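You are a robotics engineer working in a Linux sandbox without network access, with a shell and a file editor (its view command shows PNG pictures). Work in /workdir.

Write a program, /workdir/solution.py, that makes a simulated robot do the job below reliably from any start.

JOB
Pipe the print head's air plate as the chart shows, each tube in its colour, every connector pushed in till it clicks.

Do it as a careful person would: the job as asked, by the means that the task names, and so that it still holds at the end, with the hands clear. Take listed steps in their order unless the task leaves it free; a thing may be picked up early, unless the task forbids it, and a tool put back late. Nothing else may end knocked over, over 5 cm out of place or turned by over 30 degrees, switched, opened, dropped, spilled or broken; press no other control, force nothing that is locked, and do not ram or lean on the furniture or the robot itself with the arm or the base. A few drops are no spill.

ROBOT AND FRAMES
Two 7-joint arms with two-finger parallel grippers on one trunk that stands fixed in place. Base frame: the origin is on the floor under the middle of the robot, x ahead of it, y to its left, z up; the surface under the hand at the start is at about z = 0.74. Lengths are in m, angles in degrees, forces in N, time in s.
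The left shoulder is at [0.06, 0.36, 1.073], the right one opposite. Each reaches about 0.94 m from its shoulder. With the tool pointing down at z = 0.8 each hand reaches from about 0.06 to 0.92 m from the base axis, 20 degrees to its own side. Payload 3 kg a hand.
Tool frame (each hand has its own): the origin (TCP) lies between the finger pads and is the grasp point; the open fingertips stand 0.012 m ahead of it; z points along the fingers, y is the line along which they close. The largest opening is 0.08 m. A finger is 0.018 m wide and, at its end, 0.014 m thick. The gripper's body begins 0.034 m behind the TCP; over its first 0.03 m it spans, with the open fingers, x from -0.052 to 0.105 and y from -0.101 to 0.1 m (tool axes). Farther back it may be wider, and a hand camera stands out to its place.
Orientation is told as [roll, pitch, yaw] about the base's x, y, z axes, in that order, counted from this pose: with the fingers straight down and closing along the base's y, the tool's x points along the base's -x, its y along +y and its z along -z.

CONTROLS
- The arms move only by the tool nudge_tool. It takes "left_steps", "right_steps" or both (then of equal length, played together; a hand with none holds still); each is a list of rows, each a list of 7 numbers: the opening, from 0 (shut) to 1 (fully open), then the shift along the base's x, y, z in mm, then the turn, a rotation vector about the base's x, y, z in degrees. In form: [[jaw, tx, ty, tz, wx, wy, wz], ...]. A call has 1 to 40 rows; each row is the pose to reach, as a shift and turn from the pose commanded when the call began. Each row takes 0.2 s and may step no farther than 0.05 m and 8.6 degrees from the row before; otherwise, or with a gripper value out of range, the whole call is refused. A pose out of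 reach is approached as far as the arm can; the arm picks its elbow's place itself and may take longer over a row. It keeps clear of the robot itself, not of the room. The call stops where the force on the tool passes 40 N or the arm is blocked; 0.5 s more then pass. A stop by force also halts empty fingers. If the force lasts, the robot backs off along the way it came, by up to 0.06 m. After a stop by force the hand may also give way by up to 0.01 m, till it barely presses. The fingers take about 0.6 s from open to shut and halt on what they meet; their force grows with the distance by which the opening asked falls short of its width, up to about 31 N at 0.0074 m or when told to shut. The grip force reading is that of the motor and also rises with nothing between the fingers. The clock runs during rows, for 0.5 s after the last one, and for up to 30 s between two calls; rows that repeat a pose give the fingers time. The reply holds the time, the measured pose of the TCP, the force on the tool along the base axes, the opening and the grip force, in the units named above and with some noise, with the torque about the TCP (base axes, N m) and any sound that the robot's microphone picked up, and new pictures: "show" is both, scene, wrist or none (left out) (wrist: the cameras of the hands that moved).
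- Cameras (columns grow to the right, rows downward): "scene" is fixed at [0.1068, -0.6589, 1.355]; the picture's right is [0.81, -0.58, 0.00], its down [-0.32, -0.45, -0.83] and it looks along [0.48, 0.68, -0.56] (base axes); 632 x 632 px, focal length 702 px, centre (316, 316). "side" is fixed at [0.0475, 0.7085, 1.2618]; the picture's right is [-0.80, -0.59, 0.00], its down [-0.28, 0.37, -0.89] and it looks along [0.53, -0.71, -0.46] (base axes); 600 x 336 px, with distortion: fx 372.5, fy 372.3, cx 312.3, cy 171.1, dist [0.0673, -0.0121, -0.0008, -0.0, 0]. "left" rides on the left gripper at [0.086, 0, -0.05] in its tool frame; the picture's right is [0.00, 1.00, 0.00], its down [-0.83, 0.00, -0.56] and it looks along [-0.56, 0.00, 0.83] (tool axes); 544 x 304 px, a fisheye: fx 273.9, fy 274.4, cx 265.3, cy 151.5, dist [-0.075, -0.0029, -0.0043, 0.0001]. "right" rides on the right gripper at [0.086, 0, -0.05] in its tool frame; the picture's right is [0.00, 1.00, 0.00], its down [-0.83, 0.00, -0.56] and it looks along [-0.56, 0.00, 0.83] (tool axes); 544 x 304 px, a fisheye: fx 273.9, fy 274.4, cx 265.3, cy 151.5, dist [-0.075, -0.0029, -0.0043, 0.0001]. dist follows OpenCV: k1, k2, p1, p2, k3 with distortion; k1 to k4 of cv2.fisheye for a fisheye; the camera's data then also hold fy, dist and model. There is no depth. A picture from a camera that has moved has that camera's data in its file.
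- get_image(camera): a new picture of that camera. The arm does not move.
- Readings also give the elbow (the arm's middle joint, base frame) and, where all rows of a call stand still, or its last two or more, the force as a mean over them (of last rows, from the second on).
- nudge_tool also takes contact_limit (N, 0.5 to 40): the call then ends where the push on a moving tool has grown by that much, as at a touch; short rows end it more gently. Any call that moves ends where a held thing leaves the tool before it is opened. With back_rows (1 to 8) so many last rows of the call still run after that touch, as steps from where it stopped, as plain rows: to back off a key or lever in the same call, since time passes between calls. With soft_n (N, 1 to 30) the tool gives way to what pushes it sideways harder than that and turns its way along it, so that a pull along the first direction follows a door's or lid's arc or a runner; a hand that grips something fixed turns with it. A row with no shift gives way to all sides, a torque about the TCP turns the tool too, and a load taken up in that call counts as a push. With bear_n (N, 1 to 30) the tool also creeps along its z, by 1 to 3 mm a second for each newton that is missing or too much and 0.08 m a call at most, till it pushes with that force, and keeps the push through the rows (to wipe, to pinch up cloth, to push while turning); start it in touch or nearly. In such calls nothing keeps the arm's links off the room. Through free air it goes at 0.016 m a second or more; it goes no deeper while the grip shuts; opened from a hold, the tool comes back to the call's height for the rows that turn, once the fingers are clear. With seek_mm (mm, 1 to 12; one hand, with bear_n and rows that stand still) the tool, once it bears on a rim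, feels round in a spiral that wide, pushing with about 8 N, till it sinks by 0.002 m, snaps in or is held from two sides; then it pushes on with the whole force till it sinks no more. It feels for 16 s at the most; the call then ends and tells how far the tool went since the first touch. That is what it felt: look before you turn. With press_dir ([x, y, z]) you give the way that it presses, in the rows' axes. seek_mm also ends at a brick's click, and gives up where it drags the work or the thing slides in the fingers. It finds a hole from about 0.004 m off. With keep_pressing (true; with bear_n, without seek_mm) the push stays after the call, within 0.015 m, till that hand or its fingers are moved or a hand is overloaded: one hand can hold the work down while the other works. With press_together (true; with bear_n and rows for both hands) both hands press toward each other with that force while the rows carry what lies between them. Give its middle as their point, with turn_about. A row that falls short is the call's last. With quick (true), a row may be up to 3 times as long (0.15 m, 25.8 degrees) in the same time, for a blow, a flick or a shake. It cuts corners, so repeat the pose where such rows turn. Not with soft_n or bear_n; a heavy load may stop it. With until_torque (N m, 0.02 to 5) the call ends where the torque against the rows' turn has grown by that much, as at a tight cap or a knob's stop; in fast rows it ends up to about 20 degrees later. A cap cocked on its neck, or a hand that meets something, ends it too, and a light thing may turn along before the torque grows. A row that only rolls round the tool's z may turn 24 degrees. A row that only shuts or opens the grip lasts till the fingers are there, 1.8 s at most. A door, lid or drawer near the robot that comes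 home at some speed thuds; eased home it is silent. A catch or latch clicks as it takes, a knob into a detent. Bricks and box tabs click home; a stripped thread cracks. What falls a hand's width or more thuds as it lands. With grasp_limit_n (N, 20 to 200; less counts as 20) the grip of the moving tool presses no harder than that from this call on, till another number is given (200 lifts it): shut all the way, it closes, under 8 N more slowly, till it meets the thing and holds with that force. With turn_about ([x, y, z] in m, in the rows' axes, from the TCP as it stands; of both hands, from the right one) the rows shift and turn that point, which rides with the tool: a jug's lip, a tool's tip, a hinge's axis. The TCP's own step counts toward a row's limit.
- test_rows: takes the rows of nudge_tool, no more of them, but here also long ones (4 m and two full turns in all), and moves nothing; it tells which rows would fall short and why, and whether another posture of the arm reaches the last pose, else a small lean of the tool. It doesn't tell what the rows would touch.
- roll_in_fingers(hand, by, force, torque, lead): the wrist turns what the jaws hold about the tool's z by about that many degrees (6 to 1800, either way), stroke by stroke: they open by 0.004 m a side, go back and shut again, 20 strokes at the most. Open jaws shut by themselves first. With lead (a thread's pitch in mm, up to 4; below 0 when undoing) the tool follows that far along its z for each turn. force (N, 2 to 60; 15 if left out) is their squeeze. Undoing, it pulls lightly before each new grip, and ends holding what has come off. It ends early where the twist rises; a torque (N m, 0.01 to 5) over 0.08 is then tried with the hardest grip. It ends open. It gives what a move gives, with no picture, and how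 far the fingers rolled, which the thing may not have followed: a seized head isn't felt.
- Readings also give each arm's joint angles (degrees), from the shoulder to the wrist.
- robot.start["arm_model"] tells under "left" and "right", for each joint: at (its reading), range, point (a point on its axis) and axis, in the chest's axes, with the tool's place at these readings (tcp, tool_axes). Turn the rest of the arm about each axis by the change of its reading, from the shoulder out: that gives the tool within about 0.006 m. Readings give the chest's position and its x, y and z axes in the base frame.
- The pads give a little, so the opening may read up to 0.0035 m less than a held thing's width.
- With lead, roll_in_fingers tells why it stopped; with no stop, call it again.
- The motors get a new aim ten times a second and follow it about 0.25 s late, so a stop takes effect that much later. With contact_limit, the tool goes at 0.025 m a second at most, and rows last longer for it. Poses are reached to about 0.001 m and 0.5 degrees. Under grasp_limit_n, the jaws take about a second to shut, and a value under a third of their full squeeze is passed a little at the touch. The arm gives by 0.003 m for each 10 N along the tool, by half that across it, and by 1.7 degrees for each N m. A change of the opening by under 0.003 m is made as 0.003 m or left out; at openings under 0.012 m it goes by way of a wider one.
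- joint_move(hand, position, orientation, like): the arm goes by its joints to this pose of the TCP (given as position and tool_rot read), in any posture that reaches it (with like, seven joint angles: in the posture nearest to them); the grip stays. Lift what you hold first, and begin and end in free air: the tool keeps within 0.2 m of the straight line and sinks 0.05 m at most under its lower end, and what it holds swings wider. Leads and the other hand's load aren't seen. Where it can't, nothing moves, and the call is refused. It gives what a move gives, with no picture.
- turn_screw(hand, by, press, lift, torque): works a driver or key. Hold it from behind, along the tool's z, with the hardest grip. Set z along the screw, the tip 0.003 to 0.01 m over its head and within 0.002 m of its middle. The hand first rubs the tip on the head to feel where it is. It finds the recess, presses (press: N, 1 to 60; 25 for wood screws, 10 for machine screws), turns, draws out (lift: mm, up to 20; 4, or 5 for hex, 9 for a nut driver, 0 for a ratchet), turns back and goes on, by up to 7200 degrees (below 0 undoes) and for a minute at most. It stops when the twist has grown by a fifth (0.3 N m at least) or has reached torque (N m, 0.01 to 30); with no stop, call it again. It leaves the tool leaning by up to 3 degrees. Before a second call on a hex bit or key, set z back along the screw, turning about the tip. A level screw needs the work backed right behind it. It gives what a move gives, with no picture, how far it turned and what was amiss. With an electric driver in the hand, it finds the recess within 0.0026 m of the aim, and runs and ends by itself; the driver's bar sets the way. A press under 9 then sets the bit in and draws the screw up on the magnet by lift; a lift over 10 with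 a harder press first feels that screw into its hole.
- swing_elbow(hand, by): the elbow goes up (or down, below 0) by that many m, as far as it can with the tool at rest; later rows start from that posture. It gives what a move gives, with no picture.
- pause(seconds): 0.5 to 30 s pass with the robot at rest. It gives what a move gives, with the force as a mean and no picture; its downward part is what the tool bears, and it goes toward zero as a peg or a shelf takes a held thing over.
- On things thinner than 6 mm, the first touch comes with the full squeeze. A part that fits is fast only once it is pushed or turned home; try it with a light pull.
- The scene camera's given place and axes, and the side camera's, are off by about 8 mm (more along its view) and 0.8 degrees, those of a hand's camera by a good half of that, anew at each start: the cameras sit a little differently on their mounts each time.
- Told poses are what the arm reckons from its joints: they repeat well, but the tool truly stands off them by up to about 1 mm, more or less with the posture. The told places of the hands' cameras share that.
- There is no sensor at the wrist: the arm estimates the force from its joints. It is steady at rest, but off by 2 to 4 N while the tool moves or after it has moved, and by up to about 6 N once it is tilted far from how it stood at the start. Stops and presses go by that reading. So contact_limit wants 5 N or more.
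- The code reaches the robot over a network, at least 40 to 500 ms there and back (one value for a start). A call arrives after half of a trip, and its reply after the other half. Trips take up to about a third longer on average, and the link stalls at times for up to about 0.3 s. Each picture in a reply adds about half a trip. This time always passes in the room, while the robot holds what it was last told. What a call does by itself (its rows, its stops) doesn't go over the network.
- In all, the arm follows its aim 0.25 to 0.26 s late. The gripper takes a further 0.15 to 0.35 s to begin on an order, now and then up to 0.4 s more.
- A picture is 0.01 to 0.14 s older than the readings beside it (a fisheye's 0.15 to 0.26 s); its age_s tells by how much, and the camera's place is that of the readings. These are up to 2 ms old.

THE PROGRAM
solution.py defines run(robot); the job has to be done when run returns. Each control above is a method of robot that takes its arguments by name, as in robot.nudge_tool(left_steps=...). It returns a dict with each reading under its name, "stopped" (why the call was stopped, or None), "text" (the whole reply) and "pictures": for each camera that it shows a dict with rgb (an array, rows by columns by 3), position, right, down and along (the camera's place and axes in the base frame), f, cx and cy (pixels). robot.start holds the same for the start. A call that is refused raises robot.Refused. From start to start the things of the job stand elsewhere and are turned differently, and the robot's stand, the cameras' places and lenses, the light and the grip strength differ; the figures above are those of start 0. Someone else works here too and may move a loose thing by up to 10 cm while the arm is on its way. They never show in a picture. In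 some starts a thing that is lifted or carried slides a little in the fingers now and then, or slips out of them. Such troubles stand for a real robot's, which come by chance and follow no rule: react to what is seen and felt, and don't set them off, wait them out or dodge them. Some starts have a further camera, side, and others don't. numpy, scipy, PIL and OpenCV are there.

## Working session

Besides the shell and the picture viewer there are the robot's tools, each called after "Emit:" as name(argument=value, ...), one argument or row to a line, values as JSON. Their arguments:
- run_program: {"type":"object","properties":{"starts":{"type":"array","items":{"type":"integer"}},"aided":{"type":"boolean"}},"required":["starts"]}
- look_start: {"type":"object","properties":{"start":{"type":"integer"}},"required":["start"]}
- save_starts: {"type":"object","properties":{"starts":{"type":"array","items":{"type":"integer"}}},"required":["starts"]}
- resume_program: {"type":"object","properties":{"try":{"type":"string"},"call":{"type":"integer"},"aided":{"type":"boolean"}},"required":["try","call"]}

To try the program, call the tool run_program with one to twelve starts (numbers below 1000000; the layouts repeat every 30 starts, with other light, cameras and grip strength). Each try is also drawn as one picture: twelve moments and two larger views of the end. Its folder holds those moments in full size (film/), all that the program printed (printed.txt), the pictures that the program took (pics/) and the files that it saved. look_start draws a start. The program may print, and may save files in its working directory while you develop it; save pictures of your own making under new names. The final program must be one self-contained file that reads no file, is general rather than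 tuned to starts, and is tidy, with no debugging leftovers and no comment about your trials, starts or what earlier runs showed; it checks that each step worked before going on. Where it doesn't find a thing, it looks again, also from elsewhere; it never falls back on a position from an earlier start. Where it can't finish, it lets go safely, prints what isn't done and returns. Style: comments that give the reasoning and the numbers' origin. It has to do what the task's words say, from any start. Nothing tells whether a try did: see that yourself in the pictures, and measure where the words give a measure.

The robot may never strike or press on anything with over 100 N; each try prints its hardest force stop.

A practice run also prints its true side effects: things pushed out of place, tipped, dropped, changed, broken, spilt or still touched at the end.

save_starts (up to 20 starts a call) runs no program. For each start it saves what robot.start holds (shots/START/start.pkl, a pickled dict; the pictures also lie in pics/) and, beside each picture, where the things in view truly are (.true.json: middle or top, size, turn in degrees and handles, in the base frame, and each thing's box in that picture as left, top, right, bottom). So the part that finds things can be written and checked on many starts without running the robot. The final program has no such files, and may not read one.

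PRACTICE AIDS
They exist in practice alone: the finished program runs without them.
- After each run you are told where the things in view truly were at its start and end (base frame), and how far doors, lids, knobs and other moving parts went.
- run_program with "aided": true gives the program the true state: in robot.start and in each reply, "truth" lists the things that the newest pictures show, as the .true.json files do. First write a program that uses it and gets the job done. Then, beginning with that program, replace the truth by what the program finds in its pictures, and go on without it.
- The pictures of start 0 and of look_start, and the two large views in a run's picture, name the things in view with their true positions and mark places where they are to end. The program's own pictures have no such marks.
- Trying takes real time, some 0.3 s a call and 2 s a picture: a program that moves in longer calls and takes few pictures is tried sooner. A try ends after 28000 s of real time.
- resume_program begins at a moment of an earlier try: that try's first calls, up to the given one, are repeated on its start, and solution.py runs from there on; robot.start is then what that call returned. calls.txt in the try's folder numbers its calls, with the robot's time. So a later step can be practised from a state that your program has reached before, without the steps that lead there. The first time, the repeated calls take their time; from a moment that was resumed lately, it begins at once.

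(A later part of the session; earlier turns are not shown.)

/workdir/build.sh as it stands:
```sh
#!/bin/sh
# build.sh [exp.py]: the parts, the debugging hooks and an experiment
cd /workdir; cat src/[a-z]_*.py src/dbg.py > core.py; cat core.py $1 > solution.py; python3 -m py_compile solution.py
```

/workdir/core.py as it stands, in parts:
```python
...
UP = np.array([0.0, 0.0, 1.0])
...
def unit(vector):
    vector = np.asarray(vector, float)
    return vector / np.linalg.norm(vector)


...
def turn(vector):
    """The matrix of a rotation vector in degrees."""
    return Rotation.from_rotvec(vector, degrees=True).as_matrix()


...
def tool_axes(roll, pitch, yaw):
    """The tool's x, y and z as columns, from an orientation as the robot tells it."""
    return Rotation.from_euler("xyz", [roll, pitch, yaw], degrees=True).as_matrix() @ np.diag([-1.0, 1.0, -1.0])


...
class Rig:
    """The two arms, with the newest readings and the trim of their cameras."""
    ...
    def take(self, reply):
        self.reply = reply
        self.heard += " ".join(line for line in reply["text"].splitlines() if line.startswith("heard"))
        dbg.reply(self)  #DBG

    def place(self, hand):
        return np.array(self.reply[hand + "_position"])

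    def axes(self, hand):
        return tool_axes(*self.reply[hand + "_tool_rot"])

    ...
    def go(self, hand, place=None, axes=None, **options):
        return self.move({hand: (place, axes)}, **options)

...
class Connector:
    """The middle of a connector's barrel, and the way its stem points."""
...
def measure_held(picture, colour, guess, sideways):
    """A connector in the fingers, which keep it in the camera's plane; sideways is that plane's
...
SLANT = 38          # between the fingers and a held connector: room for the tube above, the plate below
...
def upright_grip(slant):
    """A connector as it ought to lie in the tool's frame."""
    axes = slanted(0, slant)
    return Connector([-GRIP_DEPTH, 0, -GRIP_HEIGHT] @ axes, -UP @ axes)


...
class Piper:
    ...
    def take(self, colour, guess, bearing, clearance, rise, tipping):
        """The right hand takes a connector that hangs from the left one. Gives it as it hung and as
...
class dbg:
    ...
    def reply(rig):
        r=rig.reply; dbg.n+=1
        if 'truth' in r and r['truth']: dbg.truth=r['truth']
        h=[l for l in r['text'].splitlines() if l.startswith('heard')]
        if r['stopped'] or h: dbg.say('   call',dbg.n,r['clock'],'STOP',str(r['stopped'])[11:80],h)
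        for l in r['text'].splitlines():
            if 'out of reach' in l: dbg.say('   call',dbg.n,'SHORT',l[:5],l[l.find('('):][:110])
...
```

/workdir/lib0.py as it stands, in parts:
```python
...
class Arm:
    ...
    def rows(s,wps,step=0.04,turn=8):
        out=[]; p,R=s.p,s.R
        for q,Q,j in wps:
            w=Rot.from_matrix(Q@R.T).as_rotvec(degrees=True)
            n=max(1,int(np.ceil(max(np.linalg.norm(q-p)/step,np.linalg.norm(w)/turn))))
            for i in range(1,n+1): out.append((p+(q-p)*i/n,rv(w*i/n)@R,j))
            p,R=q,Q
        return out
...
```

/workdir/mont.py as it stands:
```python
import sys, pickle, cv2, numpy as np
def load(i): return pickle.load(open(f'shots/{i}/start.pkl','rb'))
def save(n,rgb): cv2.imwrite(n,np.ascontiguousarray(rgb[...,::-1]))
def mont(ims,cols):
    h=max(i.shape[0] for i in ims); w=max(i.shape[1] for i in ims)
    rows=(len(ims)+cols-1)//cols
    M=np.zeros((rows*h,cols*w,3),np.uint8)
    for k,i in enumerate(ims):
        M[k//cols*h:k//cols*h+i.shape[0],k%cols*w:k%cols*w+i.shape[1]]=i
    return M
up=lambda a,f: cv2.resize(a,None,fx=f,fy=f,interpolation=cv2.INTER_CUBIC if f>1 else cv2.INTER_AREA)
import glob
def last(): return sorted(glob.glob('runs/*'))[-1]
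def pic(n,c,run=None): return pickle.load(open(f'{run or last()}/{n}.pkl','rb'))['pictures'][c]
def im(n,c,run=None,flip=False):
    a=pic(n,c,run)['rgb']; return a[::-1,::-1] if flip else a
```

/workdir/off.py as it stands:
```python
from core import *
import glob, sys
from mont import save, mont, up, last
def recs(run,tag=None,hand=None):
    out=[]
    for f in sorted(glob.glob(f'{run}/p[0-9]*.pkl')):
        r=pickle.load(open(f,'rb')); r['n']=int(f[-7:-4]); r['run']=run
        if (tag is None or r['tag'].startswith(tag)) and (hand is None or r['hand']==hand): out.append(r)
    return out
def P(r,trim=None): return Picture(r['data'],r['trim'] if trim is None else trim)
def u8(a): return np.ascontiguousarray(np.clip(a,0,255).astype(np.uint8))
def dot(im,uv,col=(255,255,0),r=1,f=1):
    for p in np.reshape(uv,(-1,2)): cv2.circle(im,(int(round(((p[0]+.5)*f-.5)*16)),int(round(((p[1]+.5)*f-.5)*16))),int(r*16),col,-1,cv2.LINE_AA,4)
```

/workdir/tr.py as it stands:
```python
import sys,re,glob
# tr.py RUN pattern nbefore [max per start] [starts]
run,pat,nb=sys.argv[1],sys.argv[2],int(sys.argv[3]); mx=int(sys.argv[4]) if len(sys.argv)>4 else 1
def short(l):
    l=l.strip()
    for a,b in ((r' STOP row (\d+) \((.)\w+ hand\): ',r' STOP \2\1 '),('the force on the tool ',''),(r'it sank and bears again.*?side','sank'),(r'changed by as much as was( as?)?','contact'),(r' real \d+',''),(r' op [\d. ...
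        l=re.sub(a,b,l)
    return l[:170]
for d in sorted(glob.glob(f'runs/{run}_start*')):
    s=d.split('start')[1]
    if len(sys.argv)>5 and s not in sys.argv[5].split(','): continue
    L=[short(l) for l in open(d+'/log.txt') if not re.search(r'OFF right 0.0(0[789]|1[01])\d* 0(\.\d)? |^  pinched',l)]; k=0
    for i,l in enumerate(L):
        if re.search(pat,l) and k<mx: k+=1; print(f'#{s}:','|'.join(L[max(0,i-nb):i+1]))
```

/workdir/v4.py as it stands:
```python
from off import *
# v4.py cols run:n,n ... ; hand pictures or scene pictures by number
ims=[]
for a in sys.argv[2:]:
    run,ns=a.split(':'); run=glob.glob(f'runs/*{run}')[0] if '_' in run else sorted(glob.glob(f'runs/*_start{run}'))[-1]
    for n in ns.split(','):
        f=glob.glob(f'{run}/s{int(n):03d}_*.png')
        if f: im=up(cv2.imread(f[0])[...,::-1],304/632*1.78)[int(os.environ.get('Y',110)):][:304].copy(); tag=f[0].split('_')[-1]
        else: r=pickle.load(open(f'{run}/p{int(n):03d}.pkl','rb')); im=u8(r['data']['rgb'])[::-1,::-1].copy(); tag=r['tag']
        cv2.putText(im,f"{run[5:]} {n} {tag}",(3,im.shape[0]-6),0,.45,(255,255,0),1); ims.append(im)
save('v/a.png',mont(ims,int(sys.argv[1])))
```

```bash
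cd /workdir && cat > exp.py <<'E'
def run(robot):
    rig=Rig(robot); rig.jaw={'left':0 if robot.start['left_opening']<.005 else 1,'right':0}
    p0=rig.place('right'); ax=rig.axes('right'); out=unit(-ax[:,2]*[1,1,0]); side=np.cross(UP,out)
    F=lambda:np.array(rig.reply['right_ft_force'])
    tot=np.zeros(3)
    def rep(t):
        r=rig.reply; f=F(); d=(rig.place('right')-p0)*1000
        print(t,f"cmd {tot@out:.1f} {tot@side:.1f} {tot[2]:.1f} d {d@out:.1f} {d@side:.1f} {d[2]:.1f} F {f@out:.1f} {f@side:.1f} {f[2]:.1f}",np.round(r['right_tool_rot'],1),r['right_opening'],rig.heard,(r['stopped'] or '')[20:70])
    def step(v):
        tot[:]+=v
        rig.take(robot.nudge_tool(right_steps=[[0,*(np.array(v)*k).tolist(),0,0,0] for k in (.5,1,1,1)]))
    step(np.zeros(3)); rep('start'); f0=F()
    for k in range(14):
        step(-UP*2.5+(F()-f0)*[1,1,0]*.3); rep('down')
        if (F()-f0)[2]>30 or rig.heard or rig.place('right')[2]<p0[2]-.004: break
    for name,v,n in (('out',out,2),('in',-out,4),('out',out,2),('side',side,2),('-side',-side,4)):
        for k in range(n):
            if rig.heard: return
            step(v*2); rep(name)
E
./build.sh exp.py; grep -n "held 41[0-9]" runs/026_start13/log.txt | cut -c1-140; grep -n "held 52[0-9]" runs/026_start1/log.txt | cut -c1-140;  grep -n "held 61[0-9]" runs/026_start7/log.txt | cut -c1-140
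```

```text
111:   held 412 [8.9,-7.2] tip [0.8,-0.5,2.6]  true [-1.4, -3.1, -0.7] tilt 1 op 0.0122
113:   held 414 [8.9,-7.2] tip [-0.3,-0.9,-5.9]  true [-1.1, -1.5, -0.2] tilt 8 op 0.012
115:   held 416 [8.9,-7.2] tip [-0.2,-0.8,-6.0]  true [-1.1, -1.5, -0.2] tilt 8 op 0.012
136:   held 521 [9.1,-4.0] tip [-0.1,-0.3,2.2]   op 0.0119
139:   held 523 [9.1,-4.0] tip [1.5,2.4,-6.3]   op 0.0119
141:   held 525 [9.1,-4.0] tip [1.4,2.3,-6.4]   op 0.0119
168:   held 612 [7.9,-7.6] tip [-0.7,-0.2,2.5]   op 0.0115
170:   held 613 [7.9,-7.6] tip [0.2,-2.8,-7.6]   op 0.0115
172:   held 615 [7.9,-7.6] tip [0.3,-2.8,-7.6]   op 0.0115
```

Emit:
resume_program(
  try="026_start3",
  call=140,
)

```text
start 3: the program ran to its end; ended at 327 s after 25 calls; force stops 0; side effects: air plugb is still touched; air tube black is still touched; air tube green is still touched; picture: runs/028_start3/film.png
truly, at the start (base frame, m): black air tube middle [0.468, 0.395, 0.743]; black tube connector middle [0.436, 0.296, 0.746], turned 12.0 degrees; black tube connector middle [0.476, 0.291, 0.746], turned 163.0 degrees; green air tube middle [0.756, 0.37, 0.743]; green tube connector middle [0.711, 0.275, 0.746], turned 4.0 degrees; green tube connector middle [0.75, 0.265, 0.746], turned 155.0 degrees; orange air tube middle [0.654, 0.419, 0.743]; orange tube connector middle [0.63, 0.317, 0.746], turned 25.0 degrees; orange tube connector middle [0.669, 0.316, 0.746], turned 25.0 degrees; green air tube middle [0.558, -0.347, 0.744]; green tube connector middle [0.52, -0.243, 0.746], turned 18.0 degrees; green tube connector middle [0.561, -0.25, 0.747], turned -159.0 degrees; orange air tube middle [0.608, -0.335, 0.744]; orange tube connector middle [0.6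, -0.234, 0.746], turned 169.0 degrees; orange tube connector middle [0.642, -0.232, 0.746], turned 169.0 degrees; green air tube middle [0.588, 0.404, 0.743]
truly, at the end (base frame, m): black air tube middle [0.598, 0.082, 0.869]; black tube connector middle [0.556, 0.075, 0.81], turned -53.0 degrees; black tube connector middle [0.554, 0.145, 0.81], turned -62.0 degrees; green air tube middle [0.756, 0.37, 0.743]; green tube connector middle [0.711, 0.275, 0.746], turned 4.0 degrees; green tube connector middle [0.75, 0.265, 0.746], turned 155.0 degrees; orange air tube middle [0.654, 0.419, 0.743]; orange tube connector middle [0.63, 0.317, 0.746], turned 25.0 degrees; orange tube connector middle [0.669, 0.316, 0.746], turned 25.0 degrees; green air tube middle [0.558, -0.347, 0.744]; green tube connector middle [0.52, -0.243, 0.746], turned 18.0 degrees; green tube connector middle [0.561, -0.25, 0.747], turned -159.0 degrees; orange air tube middle [0.608, -0.335, 0.744]; orange tube connector middle [0.6, -0.234, 0.746], turned 169.0 degrees; orange tube connector middle [0.642, -0.232, 0.746], turned 169.0 degrees; green air tube middle [0.733, 0.216, 0.941]
start cmd 0.0 0.0 0.0 d 0.0 0.0 0.0 F -1.5 1.7 -0.1 [  0.2 -39.4  60.3] 0.0119  
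down cmd 0.0 0.0 -2.5 d 0.0 0.0 0.0 F -0.4 0.3 4.7 [  0.2 -39.5  60.3] 0.0119  
down cmd 0.3 -0.4 -5.0 d 0.1 0.0 0.0 F 1.0 -0.7 7.6 [  0.1 -39.6  60.4] 0.0119  
down cmd 1.1 -1.1 -7.5 d 0.1 -0.0 -0.1 F -1.0 0.2 10.9 [ -0.1 -40.   60.5] 0.0119  
down cmd 1.2 -1.6 -10.0 d 0.3 -0.1 -0.1 F 0.1 -0.3 14.1 [ -0.1 -40.1  60.5] 0.0119  
down cmd 1.7 -2.2 -12.5 d 0.3 -0.2 -0.2 F 1.8 0.5 18.2 [ -0.3 -40.3  60.6] 0.0119  
down cmd 2.7 -2.5 -15.0 d 0.5 -0.2 -0.3 F 0.0 0.8 20.2 [ -0.4 -40.6  60.6] 0.0119  
down cmd 3.1 -2.8 -17.5 d 0.6 -0.2 -0.4 F -1.1 0.5 24.2 [ -0.5 -40.9  60.7] 0.0119  
down cmd 3.3 -3.1 -20.0 d 0.6 -0.4 -0.4 F -0.4 1.4 26.7 [ -0.7 -41.   60.7] 0.0119  
down cmd 3.6 -3.2 -22.5 d 0.6 -0.4 -0.4 F 0.8 1.0 29.7 [ -0.7 -41.   60.7] 0.0119  
down cmd 4.3 -3.4 -25.0 d 2.5 -0.4 -12.3 F -1.2 3.1 17.6 [ -0.5 -40.6  60.5] 0.0119  
out cmd 6.3 -3.4 -25.0 d 2.4 -0.5 -12.3 F -7.6 4.8 16.4 [ -0.5 -40.6  60.5] 0.0119  
out cmd 8.3 -3.4 -25.0 d 3.1 -0.6 -13.0 F -13.0 6.2 14.0 [ -0.6 -40.7  60.5] 0.0115  
in cmd 6.3 -3.4 -25.0 d 3.2 -0.5 -13.0 F -4.7 4.2 15.3 [ -0.5 -40.5  60.5] 0.0115  
in cmd 4.3 -3.4 -25.0 d 3.1 -0.6 -13.0 F 2.1 2.8 16.1 [ -0.4 -40.4  60.5] 0.0115  
in cmd 2.3 -3.4 -25.0 d 1.6 -0.4 -13.7 F 2.6 2.3 14.9 [ -0.4 -40.4  60.5] 0.0115  
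in cmd 0.3 -3.4 -25.0 d 0.4 -0.5 -14.2 F 5.4 2.2 14.9 [ -0.3 -40.3  60.4] 0.0115  
out cmd 2.3 -3.4 -25.0 d 0.4 -0.5 -14.3 F -0.9 3.5 13.7 [ -0.4 -40.4  60.5] 0.0115  
out cmd 4.3 -3.4 -25.0 d 1.5 -0.6 -14.7 F -4.8 4.4 12.9 [ -0.4 -40.5  60.5] 0.0115  
side cmd 4.3 -1.4 -25.0 d 1.6 -0.6 -14.8 F -3.2 1.3 14.1 [ -0.3 -40.5  60.6] 0.0115  
side cmd 4.3 0.6 -25.0 d 1.6 -0.4 -14.9 F -2.3 -1.5 14.6 [ -0.2 -40.5  60.6] 0.0115  
-side cmd 4.3 -1.4 -25.0 d 1.6 -0.5 -14.9 F -3.8 1.6 12.5 [ -0.3 -40.4  60.5] 0.0115  
-side cmd 4.3 -3.4 -25.0 d 1.6 -0.5 -14.9 F -5.2 4.7 12.2 [ -0.4 -40.4  60.5] 0.0115  
-side cmd 4.3 -5.4 -25.0 d 1.6 -0.6 -14.9 F -6.2 7.9 11.8 [ -0.6 -40.4  60.4] 0.0115  
-side cmd 4.3 -7.4 -25.0 d 1.6 -0.7 -15.0 F -6.8 9.6 11.3 [ -0.6 -40.4  60.4] 0.0115
```

Emit:
resume_program(
  try="026_start13",
  call=414,
)

```text
start 13: the program ran to its end; ended at 744 s after 11 calls; force stops 0; side effects: air plugb is still touched; air tube orange is still touched; picture: runs/029_start13/film.png
truly, at the start (base frame, m): black air tube middle [0.326, 0.32, 0.743]; black tube connector middle [0.317, 0.216, 0.746], turned 25.0 degrees; black tube connector middle [0.357, 0.22, 0.746], turned 176.0 degrees; green air tube middle [0.607, 0.276, 0.743]; green tube connector middle [0.612, 0.172, 0.746], turned 33.0 degrees; green tube connector middle [0.651, 0.181, 0.746], turned -176.0 degrees; orange air tube middle [0.533, 0.321, 0.743]; orange tube connector middle [0.511, 0.219, 0.746], turned 26.0 degrees; orange tube connector middle [0.55, 0.218, 0.746], turned 26.0 degrees; green air tube middle [0.372, -0.414, 0.743]; green tube connector middle [0.298, -0.341, 0.746], turned 64.0 degrees; green tube connector middle [0.331, -0.318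, 0.746], turned -158.0 degrees; orange air tube middle [0.468, -0.469, 0.743]; orange tube connector middle [0.423, -0.375, 0.746], turned 128.0 degrees; orange tube connector middle [0.462, -0.365, 0.746], turned 32.0 degrees; green air tube middle [0.446, 0.289, 0.743]
truly, at the end (base frame, m): black air tube middle [0.42, 0.019, 0.863]; black tube connector middle [0.404, 0.046, 0.809], turned 104.0 degrees; black tube connector middle [0.406, -0.025, 0.81], turned 119.0 degrees; green air tube middle [0.462, -0.052, 0.868]; green tube connector middle [0.43, -0.155, 0.81], turned -53.0 degrees; green tube connector middle [0.557, -0.032, 0.81], turned -115.0 degrees; orange air tube middle [0.452, -0.001, 0.881]; orange tube connector middle [0.393, -0.093, 0.81], turned -98.0 degrees; orange tube connector middle [0.557, 0.026, 0.809], turned -116.0 degrees; green air tube middle [0.372, -0.414, 0.743]; green tube connector middle [0.298, -0.341, 0.746], turned 64.0 degrees; green tube connector middle [0.331, -0.318, 0.746], turned -158.0 degrees; orange air tube middle [0.568, -0.063, 0.939]; orange tube connector middle [0.538, -0.078, 0.905], turned -64.0 degrees; orange tube connector middle [0.556, -0.097, 0.81], turned -105.0 degrees; green air tube middle [0.458, 0.03, 0.868]
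start cmd 0.0 0.0 0.0 d 0.0 0.0 0.0 F -0.4 -1.3 5.3 [ -0.2 -38.   59.9] 0.012  
down cmd 0.0 0.0 -2.5 d 0.0 0.0 0.0 F 0.8 -2.4 13.2 [ -0.3 -38.1  60. ] 0.012  
down cmd 0.4 -0.3 -5.0 d 0.0 0.0 0.0 F 1.5 -3.1 18.3 [ -0.4 -38.2  60.1] 0.012  
down cmd 0.9 -0.9 -7.5 d 0.2 -0.1 -0.1 F -0.3 -1.1 24.5 [ -0.6 -38.5  60.2] 0.012  
down cmd 1.0 -0.8 -10.0 d 0.3 -0.1 -0.1 F 0.5 -1.4 29.7 [ -0.7 -38.7  60.3] 0.012  
down cmd 1.2 -0.9 -12.5 d 0.3 -0.1 -0.3 F 2.0 -2.4 36.8 [ -0.8 -38.8  60.5] 0.012  
out cmd 3.2 -0.9 -12.5 d 0.3 -0.2 -0.3 F -2.8 -2.1 33.9 [ -0.7 -39.   60.5] 0.012  
out cmd 5.2 -0.9 -12.5 d 0.7 -0.2 -0.6 F -7.8 0.1 31.9 [ -0.7 -39.1  60.5] 0.012  
in cmd 3.2 -0.9 -12.5 d 0.8 -0.2 -0.9 F -3.4 -1.7 32.7 [ -0.7 -39.   60.5] 0.012  
in cmd 1.2 -0.9 -12.5 d 0.5 -0.3 -1.4 F 0.5 -1.8 33.3 [ -0.7 -38.8  60.4] 0.012  
in cmd -0.8 -0.9 -12.5 d -1.3 -0.3 -4.6 F 1.6 -1.7 23.2 [ -0.5 -38.4  60.2] 0.012 heard: snap
```

Emit:
resume_program(
  try="026_start1",
  call=523,
)

```text
start 1: the program ran to its end; ended at 918 s after 10 calls; force stops 0; side effects: air pluga is still touched; air plugb is still touched; air tube orange is still touched; picture: runs/030_start1/film.png
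truly, at the start (base frame, m): black air tube middle [0.376, 0.256, 0.743]; black tube connector middle [0.34, 0.158, 0.746], turned 10.0 degrees; black tube connector middle [0.379, 0.152, 0.746], turned 160.0 degrees; green air tube middle [0.658, 0.222, 0.745]; green tube connector middle [0.695, 0.126, 0.746], turned 34.0 degrees; green tube connector middle [0.73, 0.145, 0.746], turned 34.0 degrees; orange air tube middle [0.608, 0.259, 0.743]; orange tube connector middle [0.549, 0.173, 0.746], turned 11.0 degrees; orange tube connector middle [0.586, 0.157, 0.746], turned 24.0 degrees; green air tube middle [0.389, -0.473, 0.743]; green tube connector middle [0.344, -0.378, 0.746], turned 43.0 degrees; green tube connector middle [0.383, -0.368, 0.746], turned -177.0 degrees; orange air tube middle [0.498, -0.482, 0.743]; orange tube connector middle [0.488, -0.377, 0.746], turned 98.0 degrees; orange tube connector middle [0.528, -0.381, 0.746], turned 13.0 degrees; green air tube middle [0.503, 0.249, 0.743]
truly, at the end (base frame, m): black air tube middle [0.467, -0.017, 0.851]; black tube connector middle [0.456, -0.075, 0.81], turned -52.0 degrees; black tube connector middle [0.454, -0.004, 0.809], turned -59.0 degrees; green air tube middle [0.515, -0.111, 0.883]; green tube connector middle [0.48, -0.206, 0.81], turned -55.0 degrees; green tube connector middle [0.607, -0.082, 0.809], turned -119.0 degrees; orange air tube middle [0.502, -0.051, 0.881]; orange tube connector middle [0.443, -0.143, 0.809], turned -95.0 degrees; orange tube connector middle [0.607, -0.024, 0.809], turned -112.0 degrees; green air tube middle [0.389, -0.473, 0.743]; green tube connector middle [0.344, -0.378, 0.746], turned 43.0 degrees; green tube connector middle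 [0.383, -0.368, 0.746], turned -177.0 degrees; orange air tube middle [0.511, -0.142, 0.89]; orange tube connector middle [0.607, -0.146, 0.809], turned 70.0 degrees; orange tube connector middle [0.443, -0.206, 0.81], turned 105.0 degrees; green air tube middle [0.516, -0.026, 0.881]
start cmd 0.0 0.0 0.0 d 0.0 0.0 0.0 F 0.7 1.6 -2.2 [ -0.5 -36.3  60.3] 0.0119  
down cmd 0.0 0.0 -2.5 d 0.0 0.0 0.0 F 1.5 0.3 4.9 [ -0.6 -36.4  60.4] 0.0119  
down cmd 0.3 -0.4 -5.0 d 0.1 -0.0 0.0 F 2.2 -0.7 9.9 [ -0.6 -36.4  60.5] 0.0119  
down cmd 0.7 -1.1 -7.5 d 0.2 -0.1 0.0 F 1.0 0.9 15.8 [ -0.9 -36.7  60.6] 0.0119  
down cmd 0.8 -1.3 -10.0 d 0.2 -0.2 -0.1 F 1.3 0.1 20.5 [ -0.9 -36.7  60.6] 0.0119  
down cmd 1.0 -1.7 -12.5 d 0.2 -0.2 -0.2 F 2.5 -1.2 27.4 [ -1.  -36.8  60.8] 0.0119  
down cmd 1.5 -2.5 -15.0 d 0.8 -0.4 -2.4 F 1.9 1.1 27.1 [ -1.2 -36.9  60.8] 0.0119  
down cmd 1.8 -2.7 -17.5 d 0.9 -0.4 -2.5 F 2.9 -0.5 34.1 [ -1.2 -37.   60.8] 0.0119  
out cmd 3.8 -2.7 -17.5 d 1.1 -0.4 -2.7 F -1.7 1.3 32.6 [ -1.4 -37.3  61.1] 0.0119  
out cmd 5.8 -2.7 -17.5 d 1.3 -0.4 -3.3 F -6.2 2.2 28.9 [ -1.3 -37.5  61.1] 0.0119 heard: snap
```

```bash
cd /workdir && cat v5.py; cat > t40.py <<'E'
from off import *
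import re
# in-hand measurement against the truth
def cases(runs):
    for run in sorted(sum((glob.glob(f'runs/{r}_start*') for r in runs),[])):
        for r in recs(run,hand='right'):
            if r['tag'] not in('held','port') or not .011<r['reply']['right_opening']<.0135: continue
            p=np.array(r['reply']['right_position']); R=tool_axes(*r['reply']['right_tool_rot'])
            ts=[t for t in r['truth'] or [] if 'connector' in t['name'] and np.linalg.norm(np.array(t['centre'])-p)<.02]
            yield run,r,p,R,(ts[0] if ts else None)
if __name__=='__main__':
    n=0;k=0; rows=[]
    for run,r,p,R,t in cases(['026']):
        n+=1
        if t is None: continue
        k+=1; col=t['name'].split()[0]; g=upright_grip(SLANT); gw=Connector(p+R@g.middle,R@g.axis)
        m=measure_held(P(r),col,gw,R[:,1]); out=np.cross(R[:,1],gw.axis); 
        tr=np.array(t['centre'])-p
        if m is None: rows.append((run[5:],r['n'],col,tr@gw.axis*1e3,tr@out*1e3,np.nan,np.nan,t['tilt'])); continue
        rows.append((run[5:],r['n'],col,tr@gw.axis*1e3,tr@out*1e3,(m.middle-p)@gw.axis*1e3,(m.middle-p)@out*1e3,t['tilt']))
    print(n,k)
    for s in sorted({x[0] for x in rows}):
        a=np.array([x[3:] for x in rows if x[0]==s],float); single=np.abs(np.abs(a[:,3])-4)<1e-3; e=a[:,3]-a[:,1]
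        print(s,len(a),'single',single.sum(),'none',np.isnan(e).sum(),'true depth',a[:,1].min().round(1),np.median(a[:,1]).round(1),a[:,1].max().round(1),'h',np.median(a[:,0]).round(1),'pair err',np.nanmean(e[~single]).round(1),np.nanstd(e[~single]).round(1),'single err',np.round(e[single]).astype(int).tolist())
E
python3 t40.py 2>&1 | grep -v Warn
```

```text
from off import *
# v5.py cols start:n,n ... ; the held connector, enlarged
ims=[]
for a in sys.argv[2:]:
    run,ns=a.split(':'); run=f'runs/{run}' if '_' in run else sorted(glob.glob(f'runs/*_start{run}'))[-1]
    for n in ns.split(','):
        n=max(k for k in range(int(n)+1) if os.path.exists(f'{run}/p{k:03d}.pkl')); r=pickle.load(open(f'{run}/p{n:03d}.pkl','rb')); im=up(u8(r['data']['rgb']*1.25)[::-1,::-1][:150,214:344].copy(),2)
        cv2.putText(im,f"{run[14:]} {n} {r['tag']}",(3,im.shape[0]-6),0,.45,(255,255,0),1); ims.append(im)
save('v/a.png',mont(ims,int(sys.argv[1])))
361 250
026_start0 30 single 4 none 0 true depth -5.8 -4.1 0.2 h 7.6 pair err -0.6 0.7 single err [-4, -4, -4, 0]
026_start1 30 single 2 none 0 true depth -5.6 -4.7 -3.4 h 9.5 pair err -0.3 0.6 single err [1, 0]
026_start11 12 single 1 none 0 true depth -6.3 -4.5 -0.6 h 7.7 pair err -0.6 0.5 single err [2]
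026_start13 33 single 2 none 0 true depth -6.2 -4.2 0.5 h 8.2 pair err -1.2 1.1 single err [0, -1]
026_start15 12 single 0 none 0 true depth -4.6 -3.6 -2.6 h 9.7 pair err -0.6 0.8 single err []
026_start19 12 single 0 none 0 true depth -5.2 -4.3 -3.0 h 7.9 pair err -0.6 0.5 single err []
026_start22 19 single 1 none 0 true depth -6.9 -5.2 -2.5 h 7.9 pair err 0.2 0.7 single err [0]
026_start25 25 single 0 none 0 true depth -6.0 -4.7 -3.3 h 7.5 pair err -0.3 1.0 single err []
026_start3 38 single 4 none 0 true depth -7.0 -4.5 -2.3 h 8.5 pair err -0.1 1.0 single err [0, 1, -1, 1]
026_start7 39 single 14 none 0 true depth -5.2 -4.1 2.3 h 8.1 pair err -0.8 0.8 single err [-5, -5, -5, -4, -5, -6, -6, -6, -6, -6, 0, 0, 0, 1]
```

```bash
cd /workdir && cat >> t40.py <<'E'
    for x in rows:
        if abs(x[6]-x[4])>2.2: print(x[0][3:],x[1],x[2][0],np.round(x[3:],1).tolist(),end=' | ')
E
python3 t40.py 2>&1 | tail -1; python3 v5.py 5 026_start7:72,76,82 026_start13:405,409 026_start3:122,128,136 026_start1:518 026_start7:610
```

```text
_start0 46 b [7.7, -0.1, 9.0, -4.0, 18.0] | _start0 50 b [7.5, -0.1, 8.9, -4.0, 2.0] | _start0 52 b [7.4, 0.2, 8.9, -4.0, 1.0] | _start0 307 o [8.8, -2.7, 9.6, -5.1, 2.0] | _start13 224 o [8.4, -4.2, 7.9, -8.9, 2.0] | _start13 409 o [8.9, -4.1, 8.9, -7.6, 2.0] | _start13 463 o [7.0, -4.0, 7.4, -6.4, 8.0] | _start13 472 o [7.2, -4.2, 7.1, -6.4, 5.0] | _start25 734 o [9.1, -4.1, 8.3, -6.5, 0.0] | _start3 301 o [9.4, -4.5, 8.3, -7.2, 19.0] | _start3 572 o [7.1, -3.7, 6.5, -1.3, 1.0] | _start7 47 b [8.1, 1.1, 8.1, -4.0, 17.0] | _start7 51 b [8.3, 1.3, 8.2, -4.0, 2.0] | _start7 53 b [8.1, 1.2, 8.2, -4.0, 2.0] | _start7 61 b [8.0, 0.5, 7.1, -4.0, 2.0] | _start7 68 b [7.6, 1.1, 6.7, -4.0, 6.0] | _start7 75 b [8.1, 1.8, 6.7, -4.0, 7.0] | _start7 82 b [8.4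, 2.0, 7.3, -0.3, 8.0] | _start7 89 b [7.5, 1.2, 6.5, -1.6, 15.0] | _start7 106 b [8.3, 2.0, 8.4, -4.0, 13.0] | _start7 111 b [8.0, 2.3, 8.5, -4.0, 3.0] | _start7 113 b [7.7, 2.1, 8.5, -4.0, 3.0] | _start7 121 b [8.3, 2.2, 8.6, -4.0, 3.0] | 
```

View /workdir/v/a.png

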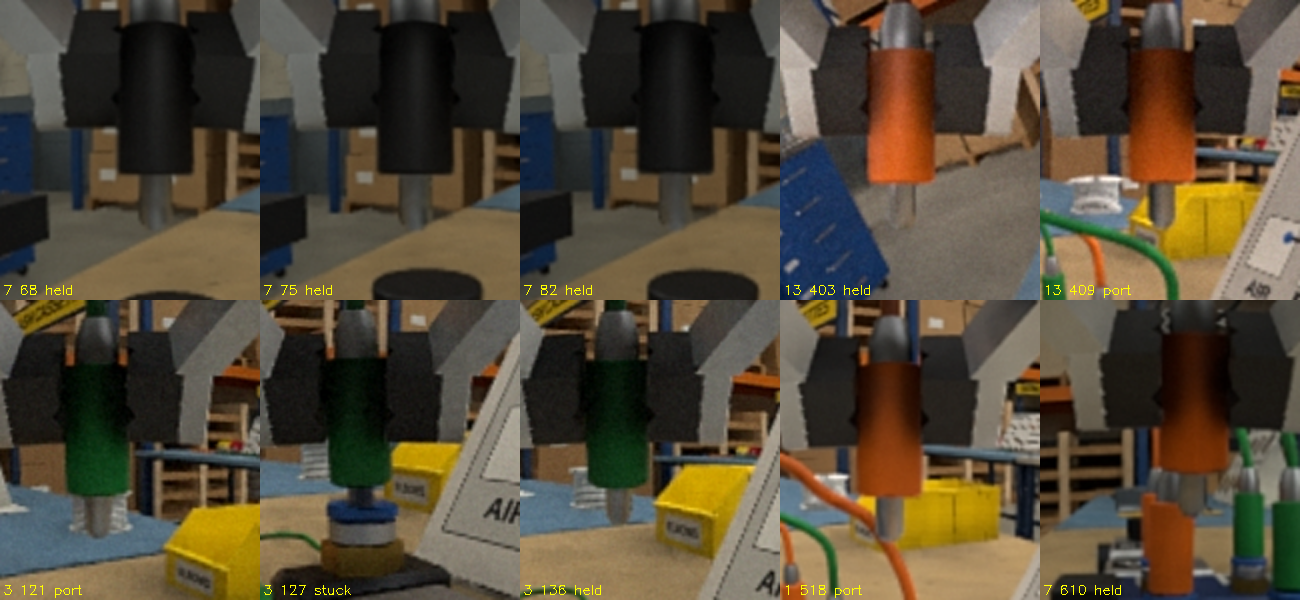

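```bash
cd /workdir && cat > exp.py <<'E'
def run(robot):
    rig=Rig(robot); rig.jaw={'left':0 if robot.start['left_opening']<.005 else 1,'right':0}
    p0=rig.place('right'); ax=rig.axes('right'); out=unit(-ax[:,2]*[1,1,0]); side=np.cross(UP,out)
    F=lambda:np.array(rig.reply['right_ft_force'])
    def rep(t):
        r=rig.reply; f=F(); d=(rig.place('right')-p0)*1000
        print(t,f"d {d@out:.1f} {d@side:.1f} {d[2]:.1f} F {f@out:.0f} {f@side:.0f} {f[2]:.0f} pitch {r['right_tool_rot'][1]}",rig.heard,(r['stopped'] or '')[20:70],end=' | ')
    rig.go('right',hold=2); rep('start'); f0=F(); print(rig.reply['right_grasp_force'])
    for load in (20,26):
        for k in range(14):
            if (F()-f0)[2]>load: break
            rig.go('right',rig.place('right')-UP*.002+(F()-f0)*[1,1,0]*.0003,hold=2)
            if rig.heard or rig.place('right')[2]<p0[2]-.004: return rep('down')
        rep('down')
        for a in (-2,-2,-2,2,2,2,2,2,2,-2,-2,-2):
            T=turn(side*a); arm=UP*.027+out*.004
            rig.go('right',rig.place('right')+T@arm-arm,T@rig.axes('right'),hold=2); rep(f'r{a}')
            if rig.heard: return
E
./build.sh exp.py
```

```text
(no output)
```

Emit:
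resume_program(
  try="026_start3",
  call=140,
)

```text
start 3: the program ran to its end; ended at 324 s after 26 calls; force stops 0; side effects: air plugb is still touched; air tube black is still touched; air tube green is still touched; picture: runs/031_start3/film.png
truly, at the start (base frame, m): black air tube middle [0.468, 0.395, 0.743]; black tube connector middle [0.436, 0.296, 0.746], turned 12.0 degrees; black tube connector middle [0.476, 0.291, 0.746], turned 163.0 degrees; green air tube middle [0.756, 0.37, 0.743]; green tube connector middle [0.711, 0.275, 0.746], turned 4.0 degrees; green tube connector middle [0.75, 0.265, 0.746], turned 155.0 degrees; orange air tube middle [0.654, 0.419, 0.743]; orange tube connector middle [0.63, 0.317, 0.746], turned 25.0 degrees; orange tube connector middle [0.669, 0.316, 0.746], turned 25.0 degrees; green air tube middle [0.558, -0.347, 0.744]; green tube connector middle [0.52, -0.243, 0.746], turned 18.0 degrees; green tube connector middle [0.561, -0.25, 0.747], turned -159.0 degrees; orange air tube middle [0.608, -0.335, 0.744]; orange tube connector middle [0.6, -0.234, 0.746], turned 169.0 degrees; orange tube connector middle [0.642, -0.232, 0.746], turned 169.0 degrees; green air tube middle [0.588, 0.404, 0.743]
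truly, at the end (base frame, m): black air tube middle [0.598, 0.09, 0.878]; black tube connector middle [0.556, 0.075, 0.81], turned -53.0 degrees; black tube connector middle [0.554, 0.146, 0.81], turned -61.0 degrees; green air tube middle [0.756, 0.37, 0.743]; green tube connector middle [0.711, 0.275, 0.746], turned 4.0 degrees; green tube connector middle [0.75, 0.265, 0.746], turned 155.0 degrees; orange air tube middle [0.654, 0.419, 0.743]; orange tube connector middle [0.63, 0.317, 0.746], turned 25.0 degrees; orange tube connector middle [0.669, 0.316, 0.746], turned 25.0 degrees; green air tube middle [0.558, -0.347, 0.744]; green tube connector middle [0.52, -0.243, 0.746], turned 18.0 degrees; green tube connector middle [0.561, -0.25, 0.747], turned -159.0 degrees; orange air tube middle [0.608, -0.335, 0.744]; orange tube connector middle [0.6, -0.234, 0.746], turned 169.0 degrees; orange tube connector middle [0.642, -0.232, 0.746], turned 169.0 degrees; green air tube middle [0.732, 0.215, 0.94]
start d 0.0 0.0 0.0 F -2 2 0 pitch -39.4   | 27.0
down d 0.5 -0.2 -0.3 F -2 1 21 pitch -40.7   | r-2 d -0.4 -0.2 -0.2 F 2 0 21 pitch -38.6   | r-2 d -1.2 -0.3 0.0 F 1 -0 22 pitch -36.6   | r-2 d -2.2 -0.4 0.4 F 0 1 21 pitch -34.6   | r2 d -1.6 -0.4 0.0 F -3 0 20 pitch -36.6   | r2 d -1.4 -0.4 -0.7 F -3 1 19 pitch -38.4   | r2 d -0.8 -0.4 -1.2 F -7 2 19 pitch -40.6   | r2 d -0.8 -0.2 -1.5 F -10 3 19 pitch -42.4   | r2 d -0.6 -0.1 -2.0 F -11 4 18 pitch -44.6   | r2 d -0.4 -0.3 -2.2 F -16 2 17 pitch -46.4   | r-2 d -0.3 -0.3 -2.1 F -10 3 16 pitch -44.7   | r-2 d -0.3 -0.4 -2.0 F -8 2 18 pitch -42.9   | r-2 d -0.8 -0.4 -1.7 F -7 1 18 pitch -40.9   | down d -1.0 -0.3 -1.8 F -0 0 28 pitch -40.9   | r-2 d -1.7 -0.2 -1.5 F -0 -0 27 pitch -39.0   | r-2 d -3.3 -0.3 -4.6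 F -2 1 24 pitch -36.6 heard: snap  |
```

Emit:
resume_program(
  try="026_start13",
  call=414,
)

```text
start 13: the program ran to its end; ended at 739 s after 8 calls; force stops 0; side effects: air plugb is still touched; air tube orange is still touched; picture: runs/032_start13/film.png
truly, at the start (base frame, m): black air tube middle [0.326, 0.32, 0.743]; black tube connector middle [0.317, 0.216, 0.746], turned 25.0 degrees; black tube connector middle [0.357, 0.22, 0.746], turned 176.0 degrees; green air tube middle [0.607, 0.276, 0.743]; green tube connector middle [0.612, 0.172, 0.746], turned 33.0 degrees; green tube connector middle [0.651, 0.181, 0.746], turned -176.0 degrees; orange air tube middle [0.533, 0.321, 0.743]; orange tube connector middle [0.511, 0.219, 0.746], turned 26.0 degrees; orange tube connector middle [0.55, 0.218, 0.746], turned 26.0 degrees; green air tube middle [0.372, -0.414, 0.743]; green tube connector middle [0.298, -0.341, 0.746], turned 64.0 degrees; green tube connector middle [0.331, -0.318, 0.746], turned -158.0 degrees; orange air tube middle [0.468, -0.469, 0.743]; orange tube connector middle [0.423, -0.375, 0.746], turned 128.0 degrees; orange tube connector middle [0.462, -0.365, 0.746], turned 32.0 degrees; green air tube middle [0.446, 0.289, 0.743]
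truly, at the end (base frame, m): black air tube middle [0.42, 0.019, 0.863]; black tube connector middle [0.404, 0.046, 0.809], turned 104.0 degrees; black tube connector middle [0.406, -0.025, 0.81], turned 119.0 degrees; green air tube middle [0.462, -0.052, 0.868]; green tube connector middle [0.43, -0.155, 0.81], turned -53.0 degrees; green tube connector middle [0.557, -0.032, 0.81], turned -115.0 degrees; orange air tube middle [0.452, -0.001, 0.881]; orange tube connector middle [0.393, -0.093, 0.81], turned -98.0 degrees; orange tube connector middle [0.557, 0.026, 0.809], turned -116.0 degrees; green air tube middle [0.372, -0.414, 0.743]; green tube connector middle [0.298, -0.341, 0.746], turned 64.0 degrees; green tube connector middle [0.331, -0.318, 0.746], turned -158.0 degrees; orange air tube middle [0.569, -0.062, 0.938]; orange tube connector middle [0.538, -0.078, 0.905], turned -63.0 degrees; orange tube connector middle [0.556, -0.097, 0.81], turned -105.0 degrees; green air tube middle [0.458, 0.03, 0.868]
start d 0.0 0.0 0.0 F -0 -1 5 pitch -38.0   | 26.2
down d 0.3 -0.1 -0.1 F 1 -2 30 pitch -38.7   | r-2 d -0.8 -0.4 -0.2 F -0 -2 28 pitch -36.8   | r-2 d -2.2 -0.4 -3.2 F -4 -0 18 pitch -34.6 heard: snap  |
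```

Emit:
resume_program(
  try="026_start1",
  call=523,
)

```text
start 1: the program ran to its end; ended at 917 s after 11 calls; force stops 0; side effects: air pluga is still touched; air plugb is still touched; air tube orange is still touched; picture: runs/033_start1/film.png
truly, at the start (base frame, m): black air tube middle [0.376, 0.256, 0.743]; black tube connector middle [0.34, 0.158, 0.746], turned 10.0 degrees; black tube connector middle [0.379, 0.152, 0.746], turned 160.0 degrees; green air tube middle [0.658, 0.222, 0.745]; green tube connector middle [0.695, 0.126, 0.746], turned 34.0 degrees; green tube connector middle [0.73, 0.145, 0.746], turned 34.0 degrees; orange air tube middle [0.608, 0.259, 0.743]; orange tube connector middle [0.549, 0.173, 0.746], turned 11.0 degrees; orange tube connector middle [0.586, 0.157, 0.746], turned 24.0 degrees; green air tube middle [0.389, -0.473, 0.743]; green tube connector middle [0.344, -0.378, 0.746], turned 43.0 degrees; green tube connector middle [0.383, -0.368, 0.746], turned -177.0 degrees; orange air tube middle [0.498, -0.482, 0.743]; orange tube connector middle [0.488, -0.377, 0.746], turned 98.0 degrees; orange tube connector middle [0.528, -0.381, 0.746], turned 13.0 degrees; green air tube middle [0.503, 0.249, 0.743]
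truly, at the end (base frame, m): black air tube middle [0.467, -0.017, 0.851]; black tube connector middle [0.456, -0.075, 0.81], turned -52.0 degrees; black tube connector middle [0.454, -0.004, 0.809], turned -59.0 degrees; green air tube middle [0.515, -0.111, 0.883]; green tube connector middle [0.48, -0.206, 0.81], turned -55.0 degrees; green tube connector middle [0.607, -0.082, 0.809], turned -119.0 degrees; orange air tube middle [0.502, -0.051, 0.881]; orange tube connector middle [0.443, -0.143, 0.809], turned -95.0 degrees; orange tube connector middle [0.607, -0.024, 0.809], turned -112.0 degrees; green air tube middle [0.389, -0.473, 0.743]; green tube connector middle [0.344, -0.378, 0.746], turned 43.0 degrees; green tube connector middle [0.383, -0.368, 0.746], turned -177.0 degrees; orange air tube middle [0.511, -0.142, 0.89]; orange tube connector middle [0.607, -0.146, 0.809], turned 70.0 degrees; orange tube connector middle [0.443, -0.206, 0.81], turned 105.0 degrees; green air tube middle [0.516, -0.026, 0.881]
start d 0.0 0.0 0.0 F 1 2 -2 pitch -36.3   | 44.8
down d 0.2 -0.1 -0.1 F 1 0 20 pitch -36.7   | r-2 d 0.2 -0.2 -0.1 F 1 0 20 pitch -36.7   | r-2 d 0.2 -0.2 -0.1 F 1 0 20 pitch -36.8   | r-2 d 0.2 -0.2 -0.1 F 1 0 20 pitch -36.8   | r2 d 1.4 -0.2 -1.9 F 4 -0 18 pitch -38.3   | r2 d 2.2 -0.1 -4.0 F 2 1 14 pitch -40.3 heard: snap  |
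```

```bash
cd /workdir && python3 - <<'E'
from t40 import *
import collections
g=collections.defaultdict(list)
for run,r,p,R,t in cases(['026','021','022']): g[run[5:]].append(r['reply']['right_grasp_force'])
print(' | '.join(f"{k[9:]}: {np.min(v):.0f} {np.median(v):.0f} {np.max(v):.0f}" for k,v in g.items()))
E
python3 tr.py 026 'no orange' 9 1 0; python3 tr.py 026 '== AIR' 0 1 25; sed -n 2,22p runs/026_start25/log.txt | cut -c1-170; python3 tr.py 026 'TROUBLE [0-9]+ N' 12 1 11
```

```text
1: 43 44 45 | 2: 26 27 28 | 3: 27 27 27 | 4: 30 30 31 | 0: 30 31 32 | 1: 43 44 44 | 11: 37 38 39 | 13: 25 26 27 | 15: 36 36 37 | 19: 25 26 27 | 22: 25 25 26 | 25: 40 41 42 | 3: 26 27 28 | 7: 41 42 43
#0: best left orange 80|best right orange 34.5152 [0.574,-0.218,0.744] -98.9788 0.098|over 2.5 0.6547|690 STOP r10 contact |locate 701 off [-15.8,20.1,39.5] tilt [2.0,42.4] 0.43 0.38|locate 705 off [-4.7,-19.3,73.0] tilt [-25.1,-38.0] 0.45 0.53|locate 709 off [0.4,13.1,34.3] tilt [14.3,7.0] 0.36 0.32|locate 713 off [-70.8,-62.7,66.2] tilt [18.9,40.9] 0.41 0.43|locate 717 off [-13.6,18.1,40.3] tilt [30.1,36.9] 0.42 0.3|TROUBLE no orange connector hangs where it should
#25: == AIR 24
== AIR call 24 t 41.7 real 38 l [0.46,0.36,1.12] [0,0,-90] op 0.0801 q [-1,-28,1,139,0,69,-90] r [0.46,-0.2,1.121] [0,-10,90] op 0.0801 q [20,-24,-2,137,10,64,-76]
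  best left black 1.0 [0.341,0.375,0.744] -93.5932 0.118
   call 30 SHORT left  (row 4: the arm would meet the robot's body; short by 0.004 m and 0.0 degrees)
   call 30 OFF left 0.0245 0.3 [51,-11,-69,174,-46,14,-66]
  over -1.0 0.6955
   call 32 SHORT left  (row 1: the arm would meet the robot's body; short by 0.004 m and 0.0 degrees)
   call 32 OFF left 0.0653 0.3 [52,-10,-70,174,-46,14,-66]
   call 33 SHORT left  (row 4: the arm would meet the robot's body; short by 0.004 m and 0.0 degrees)
   call 34 SHORT left  (row 3: the arm would meet the robot's body; short by 0.003 m and 0.0 degrees)
   call 34 OFF left 0.0744 0.3 [52,-10,-70,174,-46,14,-66]
  pinched call 35 t 56.5 real 50 l [0.341,0.375,0.823] [0,0,-94] op 0.0 q [52,-10,-70,174,-46,14,-66] r [0.46,-0.2,1.12] [0,-10,90] op 0.0801 q [20,-24,-2,137,10,64,-76]
  best left black 5.0 [0.34,0.375,0.744] -95.9113 0.118
   call 44 SHORT left  (row 5: the arm would meet the robot's body; short by 0.013 m and 0.0 degrees)
   call 44 OFF left 0.022 0.2 [53,-10,-70,174,-44,13,-70]
  over -0.5 0.6411
   call 46 SHORT left  (row 1: the arm would meet the robot's body; short by 0.005 m and 0.0 degrees)
   call 46 OFF left 0.0641 0.2 [53,-10,-70,174,-44,13,-69]
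   call 47 SHORT left  (row 3: the arm would meet the robot's body; short by 0.003 m and 0.0 degrees)
   call 48 SHORT left  (row 3: the arm would meet the robot's body; short by 0.003 m and 0.0 degrees)
   call 48 OFF left 0.0731 0.2 [53,-10,-70,174,-44,13,-69]
  pinched call 49 t 78.2 real 66 l [0.34,0.375,0.822] [0,0,-96] op 0.0 q [53,-10,-70,174,-44,13,-69] r [0.46,-0.2,1.12] [0,-10,90] op 0.0801 q [20,-24,-2,137,10,64,-76]
#11: 471 STOP l10 contact|locate 481 off [0.5,-5.8,4.5] tilt [-2.8,1.3] 1.0 0.91 T[0.5, -0.2, 0.5]/3|held 485 [9.7,-6.8] T[0.9, -0.4, 1.1]/18|port SQUEEGEE UP 2 [-0.162,0.997,-0.009]|held 494 [9.7,-6.8] tip [-0.2,-0.1,1.8]  T[-1.0, -0.6, 0.7]/1|496 STOP r5 sank ['snap']|held 496 [9.7,-6.8] tip [0.8,0.3,-10.0] snap T[-0.8, -0.6, 0.6]/0|locate 506 off [4.4,-4.1,-0.6] tilt [-10.3,-2.0] 0.92 0.86 T[0.0, -0.1, 1.4]/10|held none 509 T[-4.7, 20.9, -7.3]/16 op 0.0027|locate 515 off [-0.229,0.841,0.286] tilt [-10.9,-2.0] 0.94 0.87 T[0.2, -1.0, 1.1]/11|held 519 [10.2,-7.6] T[0.5, -1.6, 1.1]/3|524 STOP r6 passed its limit at 42 N (t|TROUBLE 42 N
```

```bash
cd /workdir && grep -n "== \|TROUBLE" runs/026_start0/log.txt | sed 's/ t .*//' | cut -c1-70 | tr '\n' '|'; ls runs/026_start0/s*.png runs/026_start11/s*.png | sed 's/.*start//' | tr '\n' ' '; python3 v4.py 3 026_start0:699,701,718 026_start11:506,519,525; sed -n '/held 519/,$p' runs/026_start11/log.txt | cut -c1-260
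```

```text
2:== AIR call 23|24:== SQUEEGEE DOWN call 96|41:TROUBLE a connector does not click|43:== SQUEEGEE DOWN call 144|56:TROUBLE a connector does not click|58:== SQUEEGEE DOWN call 193|84:== SQUEEGEE UP call 278|106:== FLOOD DOWN call 356|129:== FLOOD UP call 436|154:TROUBLE a connector does not click|156:== FLOOD UP call 546|160:TROUBLE the tube is caught|164:== FLOOD UP call 569|192:== LIFT DOWN call 678|203:TROUBLE no orange connector hangs where it should|205:== LIFT DOWN call 722|211:TROUBLE no orange connector hangs where it should|213:== LIFT DOWN call 763|224:TROUBLE no orange connector hangs where it should|226:== LIFT DOWN call 807|232:TROUBLE no orange connector hangs where it should|234:== LIFT UP call 847|0/s096_lean.png 0/s140_trouble.png 0/s176_trouble.png 0/s272_lean.png 0/s278_lean.png 0/s350_lean.png 0/s356_lean.png 0/s429_lean.png 0/s436_lean.png 0/s537_trouble.png 0/s554_trouble.png 0/s672_lean.png 0/s678_lean.png 0/s718_trouble.png 0/s747_trouble.png 0/s803_trouble.png 0/s832_trouble.png 0/s948_lean.png 0/s954_lean.png 0/s955_end.png 11/s096_lean.png 11/s134_trouble.png 11/s198_trouble.png 11/s302_trouble.png 11/s446_trouble.png 11/s525_trouble.png 11/s533_end.png    held 519 [10.2,-7.6] true [0.5, -1.6, 1.1] tilt 3 op 0.0121
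   call 524 925.4 STOP row 6 (right hand): the force on the tool passed its limit at 42 N (t []
TROUBLE a move was stopped: stopped in row 6 (right hand): the force on the tool passed its limit at 42 N (the readings are from after the stop); the commanded pose is now the measured one
 call 524 t 925.4 real 2131 l [0.46,0.36,1.12] [0,0,-90] op 0.0204 q [1,-28,-1,140,-1,69,-90] r [0.49,0.009,0.94] [-1,-40,76] op 0.0122 q [5,11,38,134,80,14,-110]
   call 530 934.2 STOP row 4 (right hand): the force on the tool changed by as much as was a []
   call 531 935.5 STOP row 4 (right hand): the force on the tool changed by as much as was a []
   call 532 936.5 STOP row 3 (right hand): the force on the tool passed its limit at 64 N (t []
FATAL a move was stopped: stopped in row 3 (right hand): the force on the tool passed its limit at 64 N (the readings are from after the stop); the commanded pose is now the measured one
 call 532 t 936.5 real 2167 l [0.459,0.359,1.122] [0,0,-90] op 0.0254 q [2,-28,-1,139,-1,69,-89] r [0.489,0.01,0.96] [-2,-40,76] op 0.0252 q [6,8,37,135,75,15,-104]
```

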